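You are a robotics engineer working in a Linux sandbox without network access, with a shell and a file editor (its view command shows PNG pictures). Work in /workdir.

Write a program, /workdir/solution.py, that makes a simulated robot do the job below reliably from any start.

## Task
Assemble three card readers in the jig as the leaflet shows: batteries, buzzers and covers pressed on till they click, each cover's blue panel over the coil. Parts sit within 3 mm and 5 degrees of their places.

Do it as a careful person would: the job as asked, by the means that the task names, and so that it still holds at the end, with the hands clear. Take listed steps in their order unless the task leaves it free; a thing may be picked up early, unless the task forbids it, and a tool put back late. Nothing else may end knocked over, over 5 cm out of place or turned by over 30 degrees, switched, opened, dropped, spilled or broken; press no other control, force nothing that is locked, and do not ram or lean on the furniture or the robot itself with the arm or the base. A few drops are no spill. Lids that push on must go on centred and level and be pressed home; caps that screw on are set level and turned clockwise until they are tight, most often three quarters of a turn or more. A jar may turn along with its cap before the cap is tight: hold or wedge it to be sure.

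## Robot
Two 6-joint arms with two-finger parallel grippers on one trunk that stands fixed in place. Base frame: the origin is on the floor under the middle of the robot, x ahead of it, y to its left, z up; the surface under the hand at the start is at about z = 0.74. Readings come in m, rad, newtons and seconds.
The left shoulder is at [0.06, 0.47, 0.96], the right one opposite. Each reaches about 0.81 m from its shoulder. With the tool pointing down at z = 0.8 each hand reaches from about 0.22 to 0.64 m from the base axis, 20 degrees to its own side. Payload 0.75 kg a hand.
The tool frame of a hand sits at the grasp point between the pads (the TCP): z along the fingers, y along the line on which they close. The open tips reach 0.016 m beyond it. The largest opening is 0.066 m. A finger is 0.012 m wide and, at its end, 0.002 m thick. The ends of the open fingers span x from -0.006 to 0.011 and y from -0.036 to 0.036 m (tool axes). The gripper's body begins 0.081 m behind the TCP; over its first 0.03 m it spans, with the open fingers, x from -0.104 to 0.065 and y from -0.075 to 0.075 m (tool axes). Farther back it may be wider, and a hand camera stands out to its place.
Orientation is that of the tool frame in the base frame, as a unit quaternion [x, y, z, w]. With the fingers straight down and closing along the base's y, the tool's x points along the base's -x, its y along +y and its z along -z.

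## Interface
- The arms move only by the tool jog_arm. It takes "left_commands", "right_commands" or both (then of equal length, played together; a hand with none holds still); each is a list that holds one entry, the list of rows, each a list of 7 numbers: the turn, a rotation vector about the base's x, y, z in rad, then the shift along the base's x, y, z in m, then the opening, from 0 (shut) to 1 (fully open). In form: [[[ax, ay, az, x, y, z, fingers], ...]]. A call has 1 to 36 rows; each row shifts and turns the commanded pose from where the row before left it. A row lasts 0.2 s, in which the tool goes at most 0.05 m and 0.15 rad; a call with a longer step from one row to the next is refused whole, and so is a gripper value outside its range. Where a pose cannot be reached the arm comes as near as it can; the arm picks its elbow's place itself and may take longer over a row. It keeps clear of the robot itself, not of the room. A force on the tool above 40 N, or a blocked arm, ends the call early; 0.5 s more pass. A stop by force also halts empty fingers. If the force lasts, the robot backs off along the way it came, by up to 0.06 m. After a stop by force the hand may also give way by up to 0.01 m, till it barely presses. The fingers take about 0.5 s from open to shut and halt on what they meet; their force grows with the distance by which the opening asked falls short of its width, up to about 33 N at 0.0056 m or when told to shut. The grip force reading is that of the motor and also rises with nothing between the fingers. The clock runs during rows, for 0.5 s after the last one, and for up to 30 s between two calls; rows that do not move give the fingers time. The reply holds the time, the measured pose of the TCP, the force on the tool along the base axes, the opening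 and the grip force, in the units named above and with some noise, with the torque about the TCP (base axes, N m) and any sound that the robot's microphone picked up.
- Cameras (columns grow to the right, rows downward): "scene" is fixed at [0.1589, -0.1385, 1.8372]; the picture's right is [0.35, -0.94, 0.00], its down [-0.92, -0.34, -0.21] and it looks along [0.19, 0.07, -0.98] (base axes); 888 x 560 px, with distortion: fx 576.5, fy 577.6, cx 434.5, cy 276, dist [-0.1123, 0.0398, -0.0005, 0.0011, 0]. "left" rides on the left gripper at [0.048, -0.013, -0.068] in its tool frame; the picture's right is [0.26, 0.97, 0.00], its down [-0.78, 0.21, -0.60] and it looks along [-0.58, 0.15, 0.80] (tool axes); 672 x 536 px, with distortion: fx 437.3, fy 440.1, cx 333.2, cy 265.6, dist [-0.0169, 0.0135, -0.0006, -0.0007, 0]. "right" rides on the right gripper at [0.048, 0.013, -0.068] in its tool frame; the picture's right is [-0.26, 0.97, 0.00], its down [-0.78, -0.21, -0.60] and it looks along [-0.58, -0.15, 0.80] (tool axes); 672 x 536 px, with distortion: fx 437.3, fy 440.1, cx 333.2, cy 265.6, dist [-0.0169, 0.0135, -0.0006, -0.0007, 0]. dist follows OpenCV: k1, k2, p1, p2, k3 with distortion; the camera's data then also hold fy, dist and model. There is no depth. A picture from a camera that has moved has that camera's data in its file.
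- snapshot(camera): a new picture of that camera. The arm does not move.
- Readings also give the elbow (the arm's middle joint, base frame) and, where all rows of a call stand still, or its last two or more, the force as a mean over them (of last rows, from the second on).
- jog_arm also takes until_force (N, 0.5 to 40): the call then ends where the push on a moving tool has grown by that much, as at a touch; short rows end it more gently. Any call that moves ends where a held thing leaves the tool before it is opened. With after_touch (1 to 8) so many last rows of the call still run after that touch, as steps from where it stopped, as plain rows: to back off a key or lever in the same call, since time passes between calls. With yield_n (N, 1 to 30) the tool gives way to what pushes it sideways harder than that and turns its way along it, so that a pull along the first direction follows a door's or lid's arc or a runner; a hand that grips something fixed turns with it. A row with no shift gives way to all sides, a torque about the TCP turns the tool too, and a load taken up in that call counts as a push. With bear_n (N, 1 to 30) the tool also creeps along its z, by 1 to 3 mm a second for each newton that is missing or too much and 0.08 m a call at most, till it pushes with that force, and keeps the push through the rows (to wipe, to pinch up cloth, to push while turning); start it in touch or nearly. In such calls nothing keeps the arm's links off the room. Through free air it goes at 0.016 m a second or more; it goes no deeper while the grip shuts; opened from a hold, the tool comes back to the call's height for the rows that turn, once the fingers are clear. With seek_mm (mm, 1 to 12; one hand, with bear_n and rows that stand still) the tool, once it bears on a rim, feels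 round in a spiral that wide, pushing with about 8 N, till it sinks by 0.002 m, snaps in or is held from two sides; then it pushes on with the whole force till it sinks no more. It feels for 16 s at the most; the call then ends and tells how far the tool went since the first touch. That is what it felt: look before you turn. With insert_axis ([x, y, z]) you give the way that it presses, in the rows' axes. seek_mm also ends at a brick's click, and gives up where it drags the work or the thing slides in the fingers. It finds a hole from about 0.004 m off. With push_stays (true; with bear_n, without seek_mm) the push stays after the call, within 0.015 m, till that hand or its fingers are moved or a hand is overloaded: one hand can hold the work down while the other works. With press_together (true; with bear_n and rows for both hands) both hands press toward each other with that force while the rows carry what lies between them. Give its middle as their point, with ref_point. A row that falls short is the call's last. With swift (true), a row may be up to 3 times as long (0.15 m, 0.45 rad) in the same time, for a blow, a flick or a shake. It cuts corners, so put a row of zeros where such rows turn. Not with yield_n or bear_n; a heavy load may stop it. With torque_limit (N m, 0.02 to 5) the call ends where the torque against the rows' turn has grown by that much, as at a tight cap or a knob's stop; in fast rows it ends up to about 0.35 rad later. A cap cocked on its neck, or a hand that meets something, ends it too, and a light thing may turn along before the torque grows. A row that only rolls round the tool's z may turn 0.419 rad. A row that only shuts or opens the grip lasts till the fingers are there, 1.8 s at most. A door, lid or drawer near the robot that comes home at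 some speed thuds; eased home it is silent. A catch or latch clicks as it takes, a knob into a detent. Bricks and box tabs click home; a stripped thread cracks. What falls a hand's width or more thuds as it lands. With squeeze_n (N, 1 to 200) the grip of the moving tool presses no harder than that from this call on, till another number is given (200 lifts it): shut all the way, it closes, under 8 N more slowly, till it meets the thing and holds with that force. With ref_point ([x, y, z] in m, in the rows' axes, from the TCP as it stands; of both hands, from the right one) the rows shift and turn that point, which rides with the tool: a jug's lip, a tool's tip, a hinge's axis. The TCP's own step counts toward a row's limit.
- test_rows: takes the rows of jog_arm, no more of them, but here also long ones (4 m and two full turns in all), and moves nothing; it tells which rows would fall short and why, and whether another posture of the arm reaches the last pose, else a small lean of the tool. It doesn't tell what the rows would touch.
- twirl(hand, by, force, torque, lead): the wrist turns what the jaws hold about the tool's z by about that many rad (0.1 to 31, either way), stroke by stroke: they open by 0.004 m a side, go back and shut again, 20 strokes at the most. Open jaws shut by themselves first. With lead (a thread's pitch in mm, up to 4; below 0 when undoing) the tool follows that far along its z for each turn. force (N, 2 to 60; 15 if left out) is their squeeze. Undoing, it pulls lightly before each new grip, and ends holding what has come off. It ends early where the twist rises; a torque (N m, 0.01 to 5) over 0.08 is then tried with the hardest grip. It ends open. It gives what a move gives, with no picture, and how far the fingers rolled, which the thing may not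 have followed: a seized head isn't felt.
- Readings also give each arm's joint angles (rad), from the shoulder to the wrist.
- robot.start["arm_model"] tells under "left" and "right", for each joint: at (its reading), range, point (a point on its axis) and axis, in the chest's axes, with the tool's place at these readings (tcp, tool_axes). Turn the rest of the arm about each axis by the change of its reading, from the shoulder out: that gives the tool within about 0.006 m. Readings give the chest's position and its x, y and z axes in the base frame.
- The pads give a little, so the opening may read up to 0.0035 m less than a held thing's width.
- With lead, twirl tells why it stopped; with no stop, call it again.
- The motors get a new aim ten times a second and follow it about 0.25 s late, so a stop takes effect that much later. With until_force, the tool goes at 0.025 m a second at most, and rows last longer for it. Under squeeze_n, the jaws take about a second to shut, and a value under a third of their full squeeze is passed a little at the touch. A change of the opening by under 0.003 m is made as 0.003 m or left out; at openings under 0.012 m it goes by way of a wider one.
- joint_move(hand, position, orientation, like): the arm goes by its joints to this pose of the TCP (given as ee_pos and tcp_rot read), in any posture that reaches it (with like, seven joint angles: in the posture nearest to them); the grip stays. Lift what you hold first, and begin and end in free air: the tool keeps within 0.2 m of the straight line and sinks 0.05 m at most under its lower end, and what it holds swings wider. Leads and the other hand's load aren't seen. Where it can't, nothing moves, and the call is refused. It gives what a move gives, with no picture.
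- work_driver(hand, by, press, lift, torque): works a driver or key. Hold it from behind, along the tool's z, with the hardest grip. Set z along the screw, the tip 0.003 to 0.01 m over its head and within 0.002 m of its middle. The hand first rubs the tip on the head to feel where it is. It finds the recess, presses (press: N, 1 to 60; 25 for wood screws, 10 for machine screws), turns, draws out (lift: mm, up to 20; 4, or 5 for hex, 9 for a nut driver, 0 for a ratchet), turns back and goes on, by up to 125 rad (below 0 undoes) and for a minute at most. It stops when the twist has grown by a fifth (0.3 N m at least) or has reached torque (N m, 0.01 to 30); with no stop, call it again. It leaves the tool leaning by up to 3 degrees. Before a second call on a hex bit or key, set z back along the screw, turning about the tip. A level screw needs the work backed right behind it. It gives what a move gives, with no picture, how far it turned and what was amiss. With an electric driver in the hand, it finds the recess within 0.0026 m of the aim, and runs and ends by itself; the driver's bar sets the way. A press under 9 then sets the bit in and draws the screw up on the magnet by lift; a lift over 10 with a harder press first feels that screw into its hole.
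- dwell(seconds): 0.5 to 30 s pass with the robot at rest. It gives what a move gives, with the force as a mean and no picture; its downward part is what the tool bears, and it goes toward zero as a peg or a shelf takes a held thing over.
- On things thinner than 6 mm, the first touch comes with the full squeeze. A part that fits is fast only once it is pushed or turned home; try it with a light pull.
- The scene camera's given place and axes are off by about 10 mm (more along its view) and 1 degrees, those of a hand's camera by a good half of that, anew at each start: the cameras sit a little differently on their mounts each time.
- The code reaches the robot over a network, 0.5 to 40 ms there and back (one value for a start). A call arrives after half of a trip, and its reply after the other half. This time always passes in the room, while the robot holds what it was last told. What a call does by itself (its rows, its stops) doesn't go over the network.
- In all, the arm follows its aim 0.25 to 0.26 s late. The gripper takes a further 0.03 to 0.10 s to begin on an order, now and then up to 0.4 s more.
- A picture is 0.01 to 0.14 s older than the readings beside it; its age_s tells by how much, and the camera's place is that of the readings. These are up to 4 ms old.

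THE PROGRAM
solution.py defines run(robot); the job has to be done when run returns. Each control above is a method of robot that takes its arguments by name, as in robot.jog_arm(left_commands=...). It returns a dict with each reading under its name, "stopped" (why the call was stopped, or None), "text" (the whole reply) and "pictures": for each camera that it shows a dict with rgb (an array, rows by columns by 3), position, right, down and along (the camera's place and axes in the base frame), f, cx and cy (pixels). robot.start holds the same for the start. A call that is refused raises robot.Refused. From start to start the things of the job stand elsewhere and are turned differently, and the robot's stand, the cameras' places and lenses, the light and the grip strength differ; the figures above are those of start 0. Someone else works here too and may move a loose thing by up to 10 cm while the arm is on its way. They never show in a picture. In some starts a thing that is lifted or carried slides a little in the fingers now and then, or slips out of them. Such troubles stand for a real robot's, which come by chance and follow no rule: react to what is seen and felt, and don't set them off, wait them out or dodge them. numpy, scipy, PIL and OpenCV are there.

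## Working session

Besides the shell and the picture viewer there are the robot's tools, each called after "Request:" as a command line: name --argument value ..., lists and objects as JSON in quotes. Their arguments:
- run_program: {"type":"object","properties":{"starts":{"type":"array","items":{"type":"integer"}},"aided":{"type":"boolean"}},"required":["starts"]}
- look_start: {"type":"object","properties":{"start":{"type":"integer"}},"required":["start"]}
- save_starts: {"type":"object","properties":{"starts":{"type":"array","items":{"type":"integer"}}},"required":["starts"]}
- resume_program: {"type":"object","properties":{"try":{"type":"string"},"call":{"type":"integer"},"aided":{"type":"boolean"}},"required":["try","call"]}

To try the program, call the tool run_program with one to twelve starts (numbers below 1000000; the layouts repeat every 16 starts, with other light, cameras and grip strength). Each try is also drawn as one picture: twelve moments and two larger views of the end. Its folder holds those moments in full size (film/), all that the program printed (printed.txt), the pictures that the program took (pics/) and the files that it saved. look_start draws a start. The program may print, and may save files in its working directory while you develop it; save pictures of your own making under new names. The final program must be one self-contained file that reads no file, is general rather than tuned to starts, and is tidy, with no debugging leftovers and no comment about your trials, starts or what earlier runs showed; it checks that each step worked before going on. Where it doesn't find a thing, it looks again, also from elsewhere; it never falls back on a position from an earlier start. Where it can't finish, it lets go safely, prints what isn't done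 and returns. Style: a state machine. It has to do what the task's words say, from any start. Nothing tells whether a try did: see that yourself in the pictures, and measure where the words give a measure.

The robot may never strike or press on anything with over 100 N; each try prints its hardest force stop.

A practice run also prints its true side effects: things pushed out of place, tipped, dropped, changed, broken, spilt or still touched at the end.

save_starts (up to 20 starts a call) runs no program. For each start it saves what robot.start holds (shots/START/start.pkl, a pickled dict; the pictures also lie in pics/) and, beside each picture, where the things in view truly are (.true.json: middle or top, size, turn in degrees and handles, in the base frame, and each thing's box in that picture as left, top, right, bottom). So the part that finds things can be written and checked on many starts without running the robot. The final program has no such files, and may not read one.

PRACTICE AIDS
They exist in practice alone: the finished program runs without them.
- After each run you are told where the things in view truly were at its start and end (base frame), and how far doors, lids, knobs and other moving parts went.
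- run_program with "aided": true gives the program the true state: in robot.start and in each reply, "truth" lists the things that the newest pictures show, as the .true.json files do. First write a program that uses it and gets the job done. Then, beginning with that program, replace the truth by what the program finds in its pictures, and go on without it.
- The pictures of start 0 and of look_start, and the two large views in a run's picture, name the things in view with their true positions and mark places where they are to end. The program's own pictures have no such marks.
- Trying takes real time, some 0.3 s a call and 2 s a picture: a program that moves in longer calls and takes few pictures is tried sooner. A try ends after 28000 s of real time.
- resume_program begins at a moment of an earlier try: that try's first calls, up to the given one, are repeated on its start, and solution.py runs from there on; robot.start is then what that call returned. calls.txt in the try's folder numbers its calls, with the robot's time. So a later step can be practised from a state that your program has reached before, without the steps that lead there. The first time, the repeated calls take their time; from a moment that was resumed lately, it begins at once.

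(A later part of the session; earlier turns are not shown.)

```bash
cd /workdir && ls src dev && wc -l src/*.py && cat src/h_arm.py
```

```text
dev:
base0.py
base1.py
c1.py
c2.py
cal1.pkl
cal14.pkl
cal6.pkl
ch.pkl
col.py
d1.py
e1.py
e2.py
e3.py
e4.py
e5.py
edge.pkl
f1.py
f2.py
f3.py
f4.py
f5.py
f6.py
fing.pkl
fing2.pkl
j1.py
j2.py
j3.py
k1.py
k2.py
k3.py
k4.py
k5.py
k6.py
k7.py
kin0.py
l1.py
m1.py
m2.py
m3.py
m4.py
meas_007_start1.pkl
meas_007_start8.pkl
mont.py
mot12.pkl
n1.py
n2.py
n3.py
n4.py
n5.py
p1.py
parts.pkl
q1.py
q2.py
q3.py
q4.py
q5.py
q6.py
r1.py
r10.py
r2.py
r3.py
r4.py
r5.py
r6.py
r7.py
r8.py
r9.py
rec.py
rp.py
simarm.py
sub.py
t1.py
tools.py
trial.py
w1.py
x1.py
x2.py
x3.py
x4.py

src:
a_geo.py
b_shape.py
c_parts.py
d_view.py
e_kin.py
f_find.py
g_fit.py
h_arm.py
i_world.py
j_plan.py
k_job.py
    99 src/a_geo.py
   123 src/b_shape.py
    89 src/c_parts.py
   137 src/d_view.py
    58 src/e_kin.py
   132 src/f_find.py
   196 src/g_fit.py
   252 src/h_arm.py
   244 src/i_world.py
   360 src/j_plan.py
   350 src/k_job.py
  2040 total


# -------------------------------------------------------------------- arms

WIDEST = 0.066
TIP = np.array([3.5, 0, 16]) * MM
ERROR_WEIGHTS = np.array([1, 1, 1, 0.05, 0.05, 0.1])

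# Per joint: N m/rad; then in rad the reading less the aim in a forward turn, the play that friction leaves from there
# to a backward turn, without load and what the arm's weight adds, and how far the readings may be off.
STIFFNESS = np.array([43.0, 265.0, 227.0, 10.0, 37.0, 10.0])
LAG = np.array([-2.5, 5.5, 0, -2.5, -4.5, -2]) * 1e-3
PLAY = np.array([4.5, 1.5, 15, 4.5, 6.5, 3.5]) * 1e-3
PLAY_BY_WEIGHT = np.array([0, 36, 0, 0, 0, 0]) * 1e-3
OFFSET_SPREAD = np.array([25, 10, 12, 60, 25, 25]) * 1e-3
OFFSET_DRIFT = np.array([0.4, 0.4, 0.6, 0.8, 0.8, 0.8]) * 1e-3

# The joints whose torque shows how much of their play is open: the torque in a forward turn, and rad per N m.
FELT = [1, 2, 4]
FORWARD_TORQUE = np.array([-0.3, -0.8, -0.2])
TORQUE_BY_WEIGHT = np.array([-1.2, 0, 0])
GIVE = np.array([7.5, 8.8, 17]) * 1e-3

NUDGES = np.stack(np.meshgrid(*[np.arange(-14, 15) * 0.5 * MM] * 3), -1).reshape(-1, 3)
NUDGES = NUDGES[norm(NUDGES) > 1.05 * MM]


def weight_share(joints):
    """How much of its greatest torque the arm's weight puts on the shoulder."""
    return max(0.2, 0.62 * np.sin(joints[1] + UPPER_BEND) + 0.38 * np.sin(joints[1] + joints[2]))


def play_at(joints):
    return PLAY + PLAY_BY_WEIGHT * weight_share(joints)


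def aim_for(joints, change):
    """The aim that brings the joints to rest here, against weight and friction, when they come by this change."""
    return joints - LAG - play_at(joints) * np.clip(0.5 - change / 0.0016, 0, 1)


PAR = dict(z=0.3, deep=1.5, slack=0.2, ridge=0.03, idle=3, share=0.5, under=0.5, stride=4, slant=0.2, **{'in': 3})


class Trouble(Exception):
    """A step did not work out."""


class Arm:
    """One arm with its camera. Its value in the belief is what the true joint angles differ from the readings."""

    def __init__(self, robot, name, belief):
        self.robot, self.name, self.belief = robot, name, belief
        self.side = 1 if name == 'left' else -1
        start = robot.start
        self.kinematics = Kinematics(np.add(start['arm_model'][name]['point'][1], start['chest position']))
        self.value = np.zeros(6)
        belief.reset(self, OFFSET_SPREAD)
        self.mount = Body(belief, frame(self.kinematics.shoulder), spread_of(3, 0.2))
        self.read(start)
        self.camera = Body(belief, View(start['pictures'][name]).given, spread_of((5, 5, 10), 0.5), self)
        self.aim, self.sent, self.slack, self.grip, self.still = self.joints, self.joints, PLAY / 2, 1.0, 2
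        self.held, self.hold_picture, self.clicks = None, None, 0
        self.bench_colour, self.calibrated, self.parked, self.in_step = None, False, False, False

    def read(self, reply):
        """Takes the joints from a reply, sharpened by its finer reading of the tool's pose, and their torques."""
        self.width = reply[f'{self.name}_gripper_width']
        joints = np.array(reply[f'{self.name}_joint angles'])[JOINT_SLOTS] * JOINT_SIGNS[self.name]
        told = frame(reply[f'{self.name}_ee_pos'], Rotation.from_quat(reply[f'{self.name}_tcp_rot']).as_matrix())
        weights = np.repeat([6.0, 0.5], 3)
        rates = self.kinematics.jacobian(joints) * weights[:, None]
        error = pose_error(self.kinematics.tool(joints), told) * weights
        self.joints = joints + np.linalg.solve(rates.T @ rates + np.eye(6), rates.T @ error)
        rates, force = self.kinematics.jacobian(joints), reply[f'{self.name}_force']
        torque = reply[f'{self.name}_torque'] - np.linalg.lstsq(rates[3:, 3:].T, rates[:3, 3:].T @ force, 0.05)[0]
        self.torques = (rates.T @ np.r_[force, torque])[FELT] - FORWARD_TORQUE - TORQUE_BY_WEIGHT * weight_share(joints)

    @property
    def borne(self):
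        """The force with which something holds the sinking tool up."""
        wrist = self.kinematics.links(self.joints)[1][3]
        return -self.torques[0] / norm((wrist - self.kinematics.shoulder)[:2])

    @property
    def outward(self):
        return rot_z(self.joints[0])[:, 0]

    @property
    def misplacement(self):
        return self.mount.value @ frame(-self.kinematics.shoulder)

    def tool(self, joints):
        return self.misplacement @ self.kinematics.tool(joints + self.value)

    def solve(self, poses):
        return self.kinematics.solve(inv(self.misplacement) @ poses) - self.value

    @property
    def pose(self):
        return self.tool(self.joints)

    def jacobian(self, point):
        return self.kinematics.jacobian(self.joints + self.value, point)

    def links(self, pose):
        rates = self.jacobian(pose[:3, 3])
        return [(self, np.vstack([pose[:3, :3].T @ rates[:3], pose[:3, :3].T @ rates[3:]]))] + self.mount.links(pose)

    def reaches(self, poses, slack=0.0):
        joints = self.solve(poses)
        return ((joints > JOINT_LOW - slack) & (joints < JOINT_HIGH + slack)).all(-1)

    def error(self, goal, point):
        """The shift of a point that rides with the tool, and the turn, that are left to a pose of the tool."""
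        return pose_error(self.pose @ frame(point), goal @ frame(point))

    def order(self, control, **arguments):
        """Calls the robot, and notes how far each aim must go forward before its joint follows."""
        before = self.joints
        try:
            reply = control(**arguments)
        except self.robot.Refused as refusal:
            self.in_step = False
            raise Trouble(f'the {self.name} arm refused a move: {refusal}')
        self.read(reply)
        self.clicks += 'snap' in str(reply.get('heard'))
        moved, play = self.joints - before, play_at(self.joints)
        reckoned = np.clip(self.slack + moved - (self.aim - self.sent), 0, play)
        self.slack, self.sent = np.where(np.abs(moved) > 0.0008 + play / 10, play * (moved < 0), reckoned), self.aim
        self.slack[FELT] += np.where(np.abs(moved[FELT]) > 0.006, 0.2, 0.6) * (GIVE * self.torques - self.slack[FELT])
        self.slack = np.clip(self.slack, 0, play)
        self.belief.loosen(self, OFFSET_DRIFT * min(1.0, norm(moved)) ** 0.5)
        if reply['stopped'] or 'out of reach' in reply['text']:
            self.in_step = False
            raise Trouble(f'the {self.name} arm was stopped: {reply["stopped"] or "out of reach"}')

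    def jog(self, rows, rest=0):
        """Plays rows of turn and shift, then waits `rest` rows."""
        self.still, rows = rest + (0 if rows else self.still), rows + [np.zeros(6)] * rest
        for first in range(0, len(rows), 36):
            commands = [[[*map(float, row), self.grip] for row in rows[first:first + 36]]]
            self.order(self.robot.jog_arm, **{f'{self.name}_commands': commands})

    def sync(self):
        """Makes the robot's commanded pose known again, in free air."""
        self.aim, self.still = aim_for(np.clip(self.joints, JOINT_LOW, JOINT_HIGH), np.zeros(6)), 0
        pose = self.kinematics.tool(self.aim)
        self.order(self.robot.joint_move, hand=self.name, position=pose[:3, 3].tolist(),
                   orientation=Rotation.from_matrix(pose[:3, :3]).as_quat().tolist(),
                   like=np.insert(self.aim * JOINT_SIGNS[self.name], 2, 0).tolist())
        self.in_step = True

    def send(self, aims, rest=0, stride=0.04):
        """Moves the aim through these joint angles."""
        rows = []
        for aim in aims:
            aim = np.clip(aim, JOINT_LOW - [0.04, 0.04, 0.16, 0.04, 0.15, 0.06], JOINT_HIGH + 0.06)
            whole = pose_error(self.kinematics.tool(self.aim), self.kinematics.tool(aim))
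            count = int(max(norm(whole[:3]) / stride, norm(whole[3:]) / 0.13, np.abs(aim - self.aim).max() / 0.12)) + 1
            while True:
                poses = [self.kinematics.tool(joints) for joints in np.linspace(self.aim, aim, count + 1)]
                steps = np.array([np.roll(pose_error(a, b), 3) for a, b in zip(poses, poses[1:])])
                if norm(steps[:, :3]).max() < 0.145 and norm(steps[:, 3:]).max() < 0.047:
                    break
                count += 1 + count // 8
            rows, self.aim = rows + list(steps), aim
        self.jog(rows, rest)

    def follow(self, path, rest=1, stride=0.04):
        """Goes through a list of joint angles."""
        changes = np.diff([self.joints, *path], axis=0)
        self.send([aim_for(joints, change) for joints, change in zip(path, changes)], rest, stride)

    def line(self, goal, rest=1):
        """Goes straight to a pose close by, to within some millimetres."""
        start = self.pose
        error = pose_error(start, goal)
        shares = np.linspace(0, 1, int(norm(error[:3]) / 0.012) + 2)[1:]
        poses = [frame(start[:3, 3] + k * error[:3], spin(k * error[3:]) @ start[:3, :3]) for k in shares]
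        self.follow(list(self.solve(np.array(poses))), rest, stride=0.02)

    def slide(self, shift):
        """Shifts the aim without a turn, which the robot follows more finely than any other move."""
        self.aim = self.kinematics.solve(shifted(self.kinematics.tool(self.aim), shift))
        self.jog([np.r_[0, 0, 0, shift]])

    def nudge(self, error, point, room):
        """Makes the one small slide that undoes most of an error, given the joints that friction holds.

        The tool may sink by `room`. The shoulder is kept ready to sink, for taking up its play would turn the hand."""
        changes = NUDGES @ np.linalg.inv(self.kinematics.jacobian(self.aim))[:, :3].T
        turns = np.clip(0, changes - self.slack, changes - self.slack + play_at(self.joints))
        moves = turns @ self.jacobian(carry(self.pose, point)).T
        misses = (error * [1, 1, 1, 0.5, 0.5, 0.5] - moves) * [1, 1, PAR['z'], 0.02, 0.02, 0.05]
        costs = np.c_[misses, PAR['deep'] * np.maximum(-moves[:, 2] - room, 0), PAR['slack'] * (self.slack - changes + turns)[:, 1],
                      PAR['ridge'] * changes]
        self.slide(NUDGES[np.argmin(norm(costs))])

    def lower(self, goal, point, stride, tolerance=np.inf, steer_to=-np.inf, slant=0.0):
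        """Sinks in small steps to a pose, or till the tool rests on something. Returns the height left.

        While it is over `steer_to` above the pose, it steers a point that rides with the tool to within `tolerance`."""
        stalls, idle, error = 0, 0, self.error(goal, point)
        for _ in range(30):
            height = -error[2]
            down = height < 0.6 * MM
            idle += down
            if down and (norm(error[:2]) < tolerance or idle > PAR['idle']):
                break
            drop = 0 if down else np.clip(PAR['share'] * height, np.clip(height, 1.2 * MM, 2 * MM), stride)
            error[:3] -= slant * max(height - drop, 0) * self.outward
            error *= height > steer_to and not stalls
            error[2] = -drop
            self.nudge(error, point, np.clip(height, 0, 1.5 * stride) + PAR['under'] * MM)
            error = self.error(goal, point)
            stalls = stalls + 1 if not down and height + error[2] < 0.3 * drop and self.borne > 1.5 else 0
            if stalls >= 2 or self.borne > 5:
                self.slide(np.clip(self.borne - 1, 1.2, 6) * MM * UP)
                break
        return -error[2]

    def line_up(self, goal, point, tolerance):
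        """Comes down to a pose in free air, with a point that rides with the tool this close to its plumb line.

        It comes from the shoulder's side, since the arm cannot draw in finely without sinking."""
        for attempt in range(3):
            error = self.error(goal, point)
            turned = norm(error[3:] * [0.025, 0.025, 0.055]) > tolerance * (1 + attempt)
            sink = self.jacobian(carry(self.pose, point))[:3, 2]
            needed = max(-error[:3] @ self.outward - tolerance, 0) * abs(sink[2] / min(sink @ self.outward, -0.03))
            if turned or norm(error[:2]) > 5 * MM or needed + error[2] > 2 * MM or error[2] < -18 * MM:
                height = np.clip(-error[2] - 4 * MM, 8 * MM, 12 * MM)
                self.line(shifted(goal, height * UP - PAR['in'] * MM * self.outward))
            left = self.lower(goal, point, PAR['stride'] * MM, tolerance, slant=PAR['slant'])
            if norm(self.error(goal, point)[:2]) < tolerance * (1.5 + attempt) or left > MM:
                break
        return left

    def lean(self, joints, point, force):
        """Pushes down with a point of the tool, which rests on something at these joint angles."""
        torque = self.kinematics.jacobian(joints + self.value, carry(self.pose, point))[:3].T @ (-force * UP)
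        self.send([aim_for(joints, torque * 0.002) + torque / STIFFNESS], rest=1, stride=0.006)

    def open(self, width):
        grip = float(np.clip(width / WIDEST, 0, 1))
        if grip != self.grip:
            self.grip = grip
            self.jog([], rest=1)
        for _ in range(2):
            if grip > 0 and abs(self.width - grip * WIDEST) > 2.5 * MM:
                self.jog([], rest=2)
```

```bash
cd /workdir && cat dev/simarm.py dev/trial.py dev/x4.py && cat src/e_kin.py
```

```text
# crude local model of the arm for controller tuning
exec(open('/workdir/dev/tools.py').read())
class Refused(Exception): pass
class Sim:
    Refused=Refused
    def __init__(s,seed):
        s.start=loadstart(6); s.K=KS['left']; s.rng=np.random.default_rng(seed); s.q=np.array(s.start['left_joint angles'])[JOINT_SLOTS]*JOINT_SIGNS['left']
        s.cmd=s.K.tool(s.q); s.used=s.cmd.copy(); s.a=s.q.copy(); s.n=0; s.floor=-1; s.F=0; s.off=np.eye(3); s.Rc=s.cmd[:3,:3]; s.low=1
    def tick(s):
        r=s.rng
        if norm(turn_of(s.cmd[:3,:3]@s.used[:3,:3].T))>0.009: s.used[:3,:3]=spin(r.normal(size=3)*0.003)@s.cmd[:3,:3]; s.used[:3,3]=s.cmd[:3,3]+r.normal(size=3)*.0003
        if norm(s.cmd[:3,3]-s.used[:3,3])>0.001: s.used[:3,3]=s.cmd[:3,3]+r.normal(size=3)*.0003
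        else: return
        s.a=s.K.solve(s.used)+r.normal(size=6)*[.4,.6,1.,.5,1.,.5]*1e-3
    def settle(s):
        l=weight_share(s.q); s.lo=np.array([-2.5,5.5,0,-2.5,-4.5,-2])*1e-3; s.pl=np.array([5,1.5+36*l,15.5,4.5,6.5,4])*1e-3
        new=np.clip(s.q,s.a+s.lo,s.a+s.lo+s.pl); s.q=new; s.low=min(s.low,s.K.tool(new)[2,3])
    def reply(s):
        r=s.rng; s.n+=1; s.q=s.q+0.015*(s.a+s.lo+s.pl/2-s.q)+r.normal(size=6)*1e-4
        sl=s.q-s.a-s.lo; t=np.zeros(6); t[FELT]=sl[FELT]/GIVE+FORWARD_TORQUE+TORQUE_BY_WEIGHT*weight_share(s.q)
        J=s.K.jacobian(s.q); F=np.linalg.solve(J.T,t)[:3]+r.normal(size=3)*.45; T=np.linalg.solve(J[3:,3:].T,t[3:])+r.normal(size=3)*.025; P=s.K.tool(s.q)
        return {'left_gripper_width':.066,'left_joint angles':np.insert(s.q*JOINT_SIGNS['left'],2,0),'left_ee_pos':P[:3,3]+r.normal(size=3)*1e-4,'left_tcp_rot':Rotation.from_matrix(P[:3,:3]).as_quat(),'left_force':F,'left_torque':T,'stopped':None,'text':''}
    def joint_move(s,hand,position,orientation,like):
        s.cmd=frame(position,Rotation.from_quat(orientation).as_matrix()); s.tick(); s.settle(); return s.reply()
    def jog_arm(s,left_commands):
        for w in left_commands[0]:
            w=np.array(w); s.cmd=frame(s.cmd[:3,3]+w[3:6],spin(w[:3])@s.cmd[:3,:3]); s.tick(); s.settle()
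        return s.reply()
POSES={'S':frame([0.50,0.01,0.83],hand_down(-45*DEG,28*DEG)),'M':frame([0.49,0.12,0.80],hand_down(-20*DEG,8*DEG)),'N':frame([0.38,0.27,0.79],hand_down(60*DEG,0))}
exec(open('/workdir/dev/trial.py').read())
def score(n=40,show=True):
    tot=0
    for name,pose in POSES.items():
        S=Sim(1); arm=Arm(S,'left',Belief()); arm.sync(); rng=np.random.default_rng(2)
        D=[trial(arm,pose,rng,lambda:S.n) for k in range(n)]; tot+=summary(name+' %.2f'%arm.joints[2],D,show)
    return tot
if __name__=='__main__': print(score())
def trial(arm,pose,rng,count):
    pt=np.array([0.003,0,0.02]); goal=shifted(pose,rng.normal(size=3)*[.008,.008,.002]); trace=[]
    arm.follow([arm.solve(shifted(goal,0.06*UP+rng.normal(size=3)*.02*[1,1,0]-0.03*arm.outward)),arm.solve(shifted(goal,0.035*UP+rng.normal(size=3)*.003))],rest=1)
    old=arm.read; phase=[0]; n0=count()
    def read(r): old(r); trace.append(np.r_[phase[0],arm.error(goal,pt),arm.outward[:2],arm.borne])
    arm.read=read
    arm.line_up(shifted(goal,11*MM*UP),pt,MM); phase[0]=1
    goal=shifted(goal,rng.normal(size=3)*0.6*MM)
    arm.line_up(shifted(goal,8*MM*UP),pt,0.5*MM); gate=arm.error(shifted(goal,8*MM*UP),pt); phase[0]=2
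    left=arm.lower(goal,pt,2*MM,steer_to=4.5*MM); del arm.read
    return dict(n=count()-n0,gate=gate,trace=np.array(trace),left=left)
def summary(name,D,show=True):
    n=np.array([d['n'] for d in D]); g=np.array([d['gate'] for d in D])*1e3; rim=[]; low=[]; end=[]
    for d in D:
        t=d['trace']; h=-t[:,3]*1e3; low.append(h[t[:,0]<2].min()); k=np.flatnonzero(h<5)[0] if (h<5).any() else -1; rim.append(norm(t[k,1:3])*1e3); end.append(norm(t[-1,1:3])*1e3)
    p=lambda x:'%.2f/%.2f'%(np.mean(x),np.percentile(x,95))
    if show: print(name,'calls',p(n),'gate',p(norm(g[:,:2])),'rim',p(rim),'end',p(end),'lowest %.1f/%.1f'%(np.mean(low),np.min(low)),'yaw %.1f'%g[:,5].std(),'left>1:',sum(d['left']>MM for d in D))
    return 0.02*n.mean()+np.sqrt(np.mean(np.square(rim)))+0.3*np.mean(end)+np.mean(np.maximum(6.5-np.array(low),0))
def run(robot):
    R=_R[0]=Rec(robot); W=World(R); arm=W.arms[0]; out=[]; probes=[]
    arm.sync(); W.arms[1].sync(); W.arms[1].follow([W.arms[1].solve(frame([0.28,-0.47,0.97],hand_down()))])
    rng=np.random.default_rng(1)
    def jm(tag,a):
        p=arm.kinematics.tool(a); arm.aim=a.copy()
        r=R.joint_move(hand='left',position=p[:3,3].tolist(),orientation=Rotation.from_matrix(p[:3,:3]).as_quat().tolist(),like=np.insert(a*JOINT_SIGNS['left'],2,0).tolist())
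        arm.read(r); out.append((tag,a.copy(),arm.joints.copy(),R._t,r['left_force'],r['left_torque']))
    try:
        home=frame([0.40,0.3,0.92],hand_down()); arm.follow([arm.solve(home)],rest=1); home=arm.kinematics.tool(arm.aim)
        for k in range(150):
            y=rng.uniform(0.0,0.6); z=rng.uniform(0.755,0.85); Rm=hand_down(rng.uniform(-150,150)*DEG,rng.uniform(-35,35)*DEG)
            a=frame([0.42,y,0.9],Rm); b=frame([0.42,y,z],Rm)
            if not arm.reaches(a) or not arm.reaches(b): continue
            rows=[np.roll(pose_error(home,a),3),np.roll(pose_error(a,b),3),np.r_[0,0,0,-0.28,0,0]]
            r=robot.test_rows(left_commands=[[[*map(float,w),1.0] for w in rows]]); probes.append((b,r['text'],{k:v for k,v in r.items() if k not in('text','pictures')}))
        st=np.array([1,2.5,2,1.5,1.5,1.5])*1e-3
        for name,pose in (('S',frame([0.49,0.03,0.85],hand_down(-45*DEG,25*DEG))),('N',frame([0.42,0.25,0.83],hand_down(0,0)))):
            q=arm.solve(pose); print(name,q); arm.follow([arm.solve(shifted(pose,0.04*UP)),q],rest=2); a=arm.aim.copy()
            for sign,n in ((1,8),(-1,24),(1,22)):
                for k in range(n):
                    a=a+sign*st*[1,1,-1,1,1,1]; jm((name,'stair',sign),a)
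            for k in range(4): jm((name,'rest',0),a)
            for k in range(25):
                a=a+rng.normal(size=6)*st*[4,2,4,4,4,4]+st*[0,1,0,0,0,0]*0.3; jm((name,'rand',0),a)
    except BaseException: print(traceback.format_exc())
    pickle.dump((out,probes),open('out.pkl','wb')); builtins.print(_LOG.getvalue()[-600:])


# -------------------------------------------------------------- kinematics

UPPER_ARM = np.array([0.0596, 0.0, 0.3])
FOREARM, HAND_LENGTH = 0.3, 0.1997
UPPER_LENGTH, UPPER_BEND = norm(UPPER_ARM), np.arctan2(UPPER_ARM[0], UPPER_ARM[2])
JOINT_SLOTS = [0, 1, 3, 4, 5, 6]
JOINT_SIGNS = {'left': np.array([-1, 1, 1, -1, 1, -1]), 'right': np.ones(6)}
JOINT_LOW = np.array([-3.0, -1.75, 0.44, -2.9, 0.3, -2.98])
JOINT_HIGH = np.array([3.0, 1.17, 3.0, 2.9, 2.13, 2.98])


class Kinematics:
    """One arm: waist, shoulder, elbow and a spherical wrist."""

    def __init__(self, shoulder):
        self.shoulder = np.array(shoulder, float)

    def links(self, joints):
        """The tool's pose, and a point on and the direction of each joint's axis."""
        waist = rot_z(joints[0])
        upper, fore = waist @ rot_y(joints[1]), waist @ rot_y(joints[1] + joints[2])
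        hand = fore @ rot_z(joints[3]) @ rot_y(joints[4])
        elbow = self.shoulder + upper @ UPPER_ARM
        wrist = elbow + FOREARM * fore[:, 2]
        tool = frame(wrist + HAND_LENGTH * hand[:, 2], hand @ rot_z(joints[5]))
        points = np.array([self.shoulder, self.shoulder, elbow, wrist, wrist, wrist])
        return tool, points, np.array([UP, waist[:, 1], waist[:, 1], fore[:, 2], hand[:, 1], hand[:, 2]])

    def tool(self, joints):
        return self.links(joints)[0]

    def jacobian(self, joints, point=None):
        """Velocity of a point that rides with the tool, and the tool's spin, per joint; base axes."""
        tool, points, axes = self.links(joints)
        return np.vstack([np.cross(axes, (tool[:3, 3] if point is None else point) - points).T, axes.T])

    def solve(self, poses):
        """The joints for one pose of the tool or many, elbow up; out of reach, the elbow is straight."""
        reach = poses[..., :3, 3] - HAND_LENGTH * poses[..., :3, 2] - self.shoulder
        waist = np.arctan2(reach[..., 1], reach[..., 0])
        cosine = (norm(reach) ** 2 - UPPER_LENGTH ** 2 - FOREARM ** 2) / (2 * UPPER_LENGTH * FOREARM)
        bend = np.arccos(np.clip(cosine, -1, 1))
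        lean = np.arctan2(norm(reach[..., :2]), reach[..., 2])
        lean = lean - np.arctan2(FOREARM * np.sin(bend), UPPER_LENGTH + FOREARM * np.cos(bend))
        around, down = waist[..., None], (lean + bend)[..., None]
        outward = np.cos(around) * poses[..., 0, :3] + np.sin(around) * poses[..., 1, :3]
        y = np.cos(around) * poses[..., 1, :3] - np.sin(around) * poses[..., 0, :3]
        x = np.cos(down) * outward - np.sin(down) * poses[..., 2, :3]
        z = np.sin(down) * outward + np.cos(down) * poses[..., 2, :3]
        return np.stack([waist, lean - UPPER_BEND, bend + UPPER_BEND, np.arctan2(y[..., 2], x[..., 2]),
                         np.arccos(np.clip(z[..., 2], -1, 1)), np.arctan2(z[..., 1], -z[..., 0])], -1)


def hand_down(yaw=0.0, pitch=0.0, roll=0.0):
    """Fingers down and the camera toward -x; leaned so that they point toward +x by `pitch`, then rolled and turned."""
    return rot_z(yaw) @ rot_x(roll) @ rot_y(np.pi - pitch)
```

```bash
cd /workdir && cat src/k_job.py
```

```text
# ----------------------------------------------------------------- the job

ORDER = ('chassis', 'board', 'battery', 'buzzer', 'cover')
CLICKING = ('battery', 'buzzer', 'cover')
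SEAT_PLACES = {'board': (0, 22, 12.2), 'battery': (-12.5, -30.1, 8.9), 'buzzer': (12.5, -32.05, 8.9),
               'cover': (0, 0, 8.9)}
RIMS = {'chassis': 6 * MM, 'board': 5.8 * MM, 'battery': 5 * MM, 'buzzer': 5.2 * MM, 'cover': 9.1 * MM}
MOST_TROUBLES = 25


class Seat:
    """The place of one part: a nest of the jig, or a place in that nest's chassis."""

    def __init__(self, world, kind, nest, chassis=None):
        self.world, self.kind, self.nest, self.chassis = world, kind, nest, chassis
        place = SEAT_PLACES[kind] if chassis else ((nest - 1) * NEST_PITCH, 0, PAD_TOP)
        self.place, self.part, self.done = frame(np.array(place) * MM), None, False
        self.presses, self.misses = 0, 0

    def __str__(self):
        return f'the {self.kind} of reader {self.nest + 1}'

    @property
    def base(self):
        return self.chassis.part if self.chassis else self.world.jig

    @property
    def pose(self):
        return self.base.pose @ self.place

    def like(self, pose):
        """Of the poses at which a part sits here, the one nearest to this pose."""
        yaw = yaw_of(inv(self.pose) @ pose)
        return self.pose @ frame(rotation=rot_z(yaw - wrap(yaw, 2 * np.pi / SYMMETRY[self.kind])))

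    def offset(self, pose):
        """How far a part at this pose is from its place: sideways, in height, in tilt and in turn."""
        six = six_of(inv(self.like(pose)) @ pose)
        return norm(six[:2]), six[2], norm(six[3:5]), abs(six[5]) * (self.kind != 'buzzer')


class Job:
    """The state machine. Each state is a method that returns the next one."""

    def __init__(self, robot):
        self.robot, self.world = robot, World(robot)
        self.planner = Planner(self.world)
        nests = [Seat(self.world, 'chassis', nest) for nest in range(3)]
        self.seats = nests + [Seat(self.world, kind, nest.nest, nest) for kind in ORDER[1:] for nest in nests]
        self.move, self.troubles = None, 0

    def run(self):
        state = self.survey
        while state:
            try:
                state = state()
            except Trouble as trouble:
                print(f'{state.__name__}: {trouble}')
                self.troubles += 1
                state = self.recover if self.troubles < MOST_TROUBLES + 3 else self.report

    # Getting about

    def go(self, arm, goal):
        if not arm.in_step:
            arm.sync()
        arm.parked = False
        arm.follow(self.planner.route(arm, goal), rest=2)

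    def park(self, arm):
        if not arm.parked:
            self.go(arm, frame([0.28, 0.47 * arm.side, 0.97], hand_down()))
            arm.parked = True

    def travel(self, arm, goal):
        for other in self.world.arms:
            if other is not arm:
                self.park(other)
        self.go(arm, goal)

    def rise(self, arm, height=HOVER):
        arm.line(shifted(arm.pose, height * UP), rest=2)

    def look_round(self):
        arm, pose = self.planner.lookout()
        arm.grip = 1.0
        self.travel(arm, pose)
        self.world.look(arm).review().discover()

    def look_holding(self, place):
        """Checks the held part and the things round a place."""
        arm = self.move.arm
        if arm.width < self.move.grasp.width - 6 * MM:
            raise Trouble(f'the {arm.held.kind} left the fingers')
        sight = self.world.look(arm)
        if not sight.check_hold():
            raise Trouble(f'the {arm.held.kind} has turned in the fingers')
        return sight.review(place[:3, 3], 0.08)

    def let_go(self, pose, spread, parent=None):
        arm = self.move.arm
        arm.open(self.planner.release_opening(arm, self.move.grasp.width))
        arm.held.put(pose, spread, parent)
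        arm.held = None
        self.rise(arm)

    # States

    def survey(self):
        world = self.world
        for arm in world.arms:
            Sight(world, arm, self.robot.start['pictures'][arm.name]).review().discover()
        for number in range(12):
            if number < 4 or not world.jig or any(world.count(kind) < 3 for kind in ORDER):
                self.look_round()
        return self.choose

    def choose(self):
        waiting = [seat for seat in self.seats if not seat.done]
        if not waiting or self.troubles >= MOST_TROUBLES:
            return self.finish
        kind = waiting[0].kind
        parts = self.world.loose(kind)
        if not parts or not self.world.jig:
            return self.search
        astray = [part for part in parts if part.pose[2, 3] > TABLE_Z + FOAM_HEIGHT + 4 * MM]
        self.move = self.planner.next_move(astray or parts, [seat for seat in waiting if seat.kind == kind])
        if self.move is None:
            self.look_round()
            raise Trouble(f'no way to bring a {kind} to its place')
        return self.preview if self.move.seat and kind in ('chassis', 'cover') else self.approach

    def search(self):
        kind = next(seat.kind for seat in self.seats if not seat.done)
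        for _ in range(6):
            self.look_round()
            if self.world.jig and self.world.loose(kind):
                return self.choose
        self.troubles += 3
        raise Trouble(f'no {kind if self.world.jig else "jig"} in sight')

    def preview(self):
        """A large part in the hand hides its seat, so the empty hand looks there first."""
        arm, part, grasp, seat = self.move.arm, self.move.part, self.move.grasp, self.move.seat
        tool = self.planner.seat_tool(arm, seat, grasp.held, grasp.width, [part])
        arm.grip = 1.0
        self.travel(arm, shifted(tool, HOVER * UP))
        self.world.look(arm).review(seat.pose[:3, 3], 0.08)
        return self.approach if part in self.world.things else self.choose

    def approach(self):
        arm, part, grasp = self.move.arm, self.move.part, self.move.grasp
        arm.grip = min(1.0, (grasp.width + 12 * MM) / WIDEST)
        self.travel(arm, shifted(self.move.tool, HOVER * UP))
        expected = part.middle
        sight = self.world.look(arm).review(expected, 0.1)
        if part not in sight.seen and part in self.world.things:
            self.world.forget(part)
        sight.discover(expected, 0.13)
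        if part not in sight.seen:
            self.troubles += 0.5
            return self.choose
        opening = self.planner.opening(self.move.tool, grasp.width, [part])
        if opening is None or not arm.reaches(self.move.tool, 0.05):
            self.troubles += 0.25
            return self.choose
        arm.open(opening)
        return self.grip

    def grip(self):
        arm, part, grasp = self.move.arm, self.move.part, self.move.grasp
        clear = (part.shape.high[2] - carry(grasp.pose, finger_points(grasp.width))[:, 2].min() + 4 * MM) * UP
        part.failures += 1
        arm.line_up(shifted(self.move.tool, clear), TIP, 1.5 * MM)
        if not self.world.look(arm).measure(part, NUDGED):
            raise Trouble(f'the {part.kind} is not under the hand')
        arm.line_up(shifted(self.move.tool, clear), TIP, 1.2 * MM)
        if arm.lower(self.move.tool, TIP, 6 * MM) > 2.5 * MM:
            raise Trouble(f'the fingers do not get down beside the {part.kind}')
        arm.open(0)
        if not -4.5 * MM < arm.width - grasp.width < 2 * MM:
            raise Trouble(f'the fingers did not close on the {part.kind}')
        hold = frame((inv(arm.pose) @ part.pose)[:3, 3] * [1, 0, 1], inv(self.move.turn @ grasp.held)[:3, :3])
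        part.put(arm.pose @ hold, between_fingers(hold, GRIPPED), arm)
        part.failures -= 1
        arm.held, arm.hold_picture = part, None
        self.rise(arm)
        self.look_holding(part.pose)
        return self.bring

    def bring(self):
        move = self.move
        arm, hold, width = move.arm, inv(move.part.value), move.grasp.width
        if move.seat:
            tool = self.planner.seat_tool(arm, move.seat, hold, width)
        else:
            tool = self.planner.best_tool(arm, move.part.kind, move.spot, hold,
                                          lambda tool: self.planner.opening(tool, width, [move.part]))
        if tool is None:
            return self.put_aside
        self.travel(arm, shifted(tool, HOVER * UP))
        return self.insert if move.seat else self.set_down

    def put_aside(self):
        move = self.move
        move.part.failures += 1
        self.troubles += 0.5
        move.seat, move.spot = None, self.planner.spot_for(move.arm, move.grasp.width)
        if move.spot is None:
            raise Trouble(f'no room for the {move.part.kind} on the bench')
        self.travel(move.arm, shifted(move.spot @ inv(move.part.value), HOVER * UP))
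        return self.set_down

    def set_down(self):
        arm, part, spot = self.move.arm, self.move.part, self.move.spot
        self.look_holding(spot).discover(spot[:3, 3], 0.13)
        tool = self.planner.best_tool(arm, part.kind, spot, inv(part.value),
                                      lambda tool: self.planner.opening(tool, self.move.grasp.width, [part]))
        if tool is None or self.planner.gap(carry(spot, hull_points(part.shape))) < 2 * MM:
            return self.put_aside
        point = part.value[:3, 3]
        arm.line_up(shifted(tool, 5 * MM * UP), point, 2 * MM)
        if arm.lower(shifted(tool, -2 * MM * UP), point, 2 * MM) > 9 * MM:
            self.world.bare[norm(self.world.cells - spot[:2, 3]) < part.shape.radius] = False
            self.rise(arm)
            return self.put_aside
        lying = frame([*part.pose[:2, 3], TABLE_Z], rot_z(yaw_of(part.pose)))
        self.let_go(lying, spread_of((3, 3, 0.3), (0.2, 0.2, 4)))
        self.world.look(arm).review(lying[:3, 3], 0.1)
        return self.choose

    def insert(self):
        arm, part, seat = self.move.arm, self.move.part, self.move.seat
        rim = RIMS[part.kind]

        def goal(height):
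            tool = self.planner.seat_tool(arm, seat, inv(part.value), self.move.grasp.width)
            return None if tool is None else shifted(tool, height * UP)

        for _ in range(2):
            for height, tolerance in ((rim + 5 * MM, MM), (rim + 2 * MM, 0.5 * MM)):
                self.look_holding(seat.pose)
                if goal(height) is None:
                    self.rise(arm)
                    return self.put_aside
                arm.line_up(goal(height), part.value[:3, 3], tolerance)
            if arm.lower(goal(-1.5 * MM), part.value[:3, 3], 2 * MM, steer_to=rim) < rim - 0.5 * MM:
                break
            self.look_holding(seat.pose)
            if seat.offset(part.pose)[1] < rim - 2 * MM:
                break
            seat.misses += 1
            if seat.misses % 2:
                self.rise(arm, 12 * MM)
        seat.part, seat.presses = part, 0
        self.let_go(seat.like(part.pose), spread_of(1.5, 2.5), seat.base)
        self.world.belief.loosen(seat.base, spread_of((0.3, 0.3, 0.1), (0.1, 0.1, 0.3)) * (seat.chassis is not None))
        return self.inspect

    def inspect(self):
        arm, seat = self.move.arm, self.move.seat
        part = seat.part
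        for attempt in range(3):
            sight = self.world.look(arm)
            sight.measure(seat.base)
            if sight.measure(part, spread_of(5, 10)):
                break
            self.go(arm, shifted(arm.pose @ frame([-0.015, 0.02 * (-1) ** attempt, 0]), 0.02 * UP))
        else:
            seat.part = None
            self.world.forget(part)
            raise Trouble(f'{seat} does not show in its place')
        sight.review(seat.pose[:3, 3], 0.08)
        side, height, tilt, turn = seat.offset(part.pose)
        near = side < 2.5 * MM and turn < 4.5 * DEG
        down = near and height < 1.8 * MM and tilt < 4 * DEG
        if down and (part.kind not in CLICKING or seat.presses >= 2):
            seat.done = True
            return self.choose
        if near and seat.presses < 2:
            return self.press
        seat.part = None
        part.put(part.pose, spread_of(1, 2))
        raise Trouble(f'{seat} does not sit in its place')

    def press(self):
        arm, seat = self.move.arm, self.move.seat
        part, clicks = seat.part, arm.clicks
        seat.presses += 1
        tool, point = self.planner.press_tool(arm, part)
        if tool is None:
            raise Trouble(f'no room to press {seat}')
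        arm.grip = 0.0
        self.go(arm, shifted(tool, 20 * MM * UP))
        arm.open(0)
        arm.line_up(shifted(tool, 4 * MM * UP), point, MM)
        arm.lower(shifted(tool, -5 * MM * UP), point, 2 * MM, steer_to=6 * MM)
        joints = arm.joints
        home = (seat.pose @ frame(np.array(PRESS_POINTS[part.kind]) * MM))[2, 3]
        for force in (7, 12, 16, 20, 24, 28) if part.kind in CLICKING else (6,):
            arm.lean(joints, point, force)
            if arm.clicks > clicks or carry(arm.pose, point)[2] > home + 3.5 * MM:
                break
        self.rise(arm)
        if arm.clicks > clicks:
            part.put(seat.like(part.pose), spread_of(0.5, 0.5), seat.base)
            seat.done = True
            return self.choose
        self.world.belief.loosen(part, spread_of(1.5, 2.5))
        arm.open(WIDEST)
        return self.inspect

    def recover(self):
        """Gets the hand into free air, finds out what it holds and takes up the work from there."""
        for arm in self.world.arms:
            if not arm.parked and arm.pose[2, 3] < TABLE_Z + 0.09:
                if not arm.held:
                    arm.open(max(arm.width + 4 * MM, arm.grip * WIDEST))
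                arm.in_step = False
                arm.jog([np.r_[0, 0, 0, 0.012 * UP]] * 4)
            if not arm.in_step:
                arm.sync()
        if self.move is None:
            return self.choose
        arm, seat = self.move.arm, self.move.seat
        if arm.held and arm.width > self.move.grasp.width - 6 * MM:
            return self.put_aside
        if arm.held:
            self.world.forget(arm.held)
            arm.held = None
        arm.open(WIDEST)
        if seat and seat.part and not seat.done:
            return self.inspect
        self.world.look(arm).review().discover()
        return self.choose

    def finish(self):
        for arm in self.world.arms:
            self.park(arm)
        return self.report

    def report(self):
        missing = [str(seat) for seat in self.seats if not seat.done]
        print('Not done: ' + ', '.join(missing) if missing else 'All three card readers are assembled.')


def run(robot):
    Job(robot).run()
```

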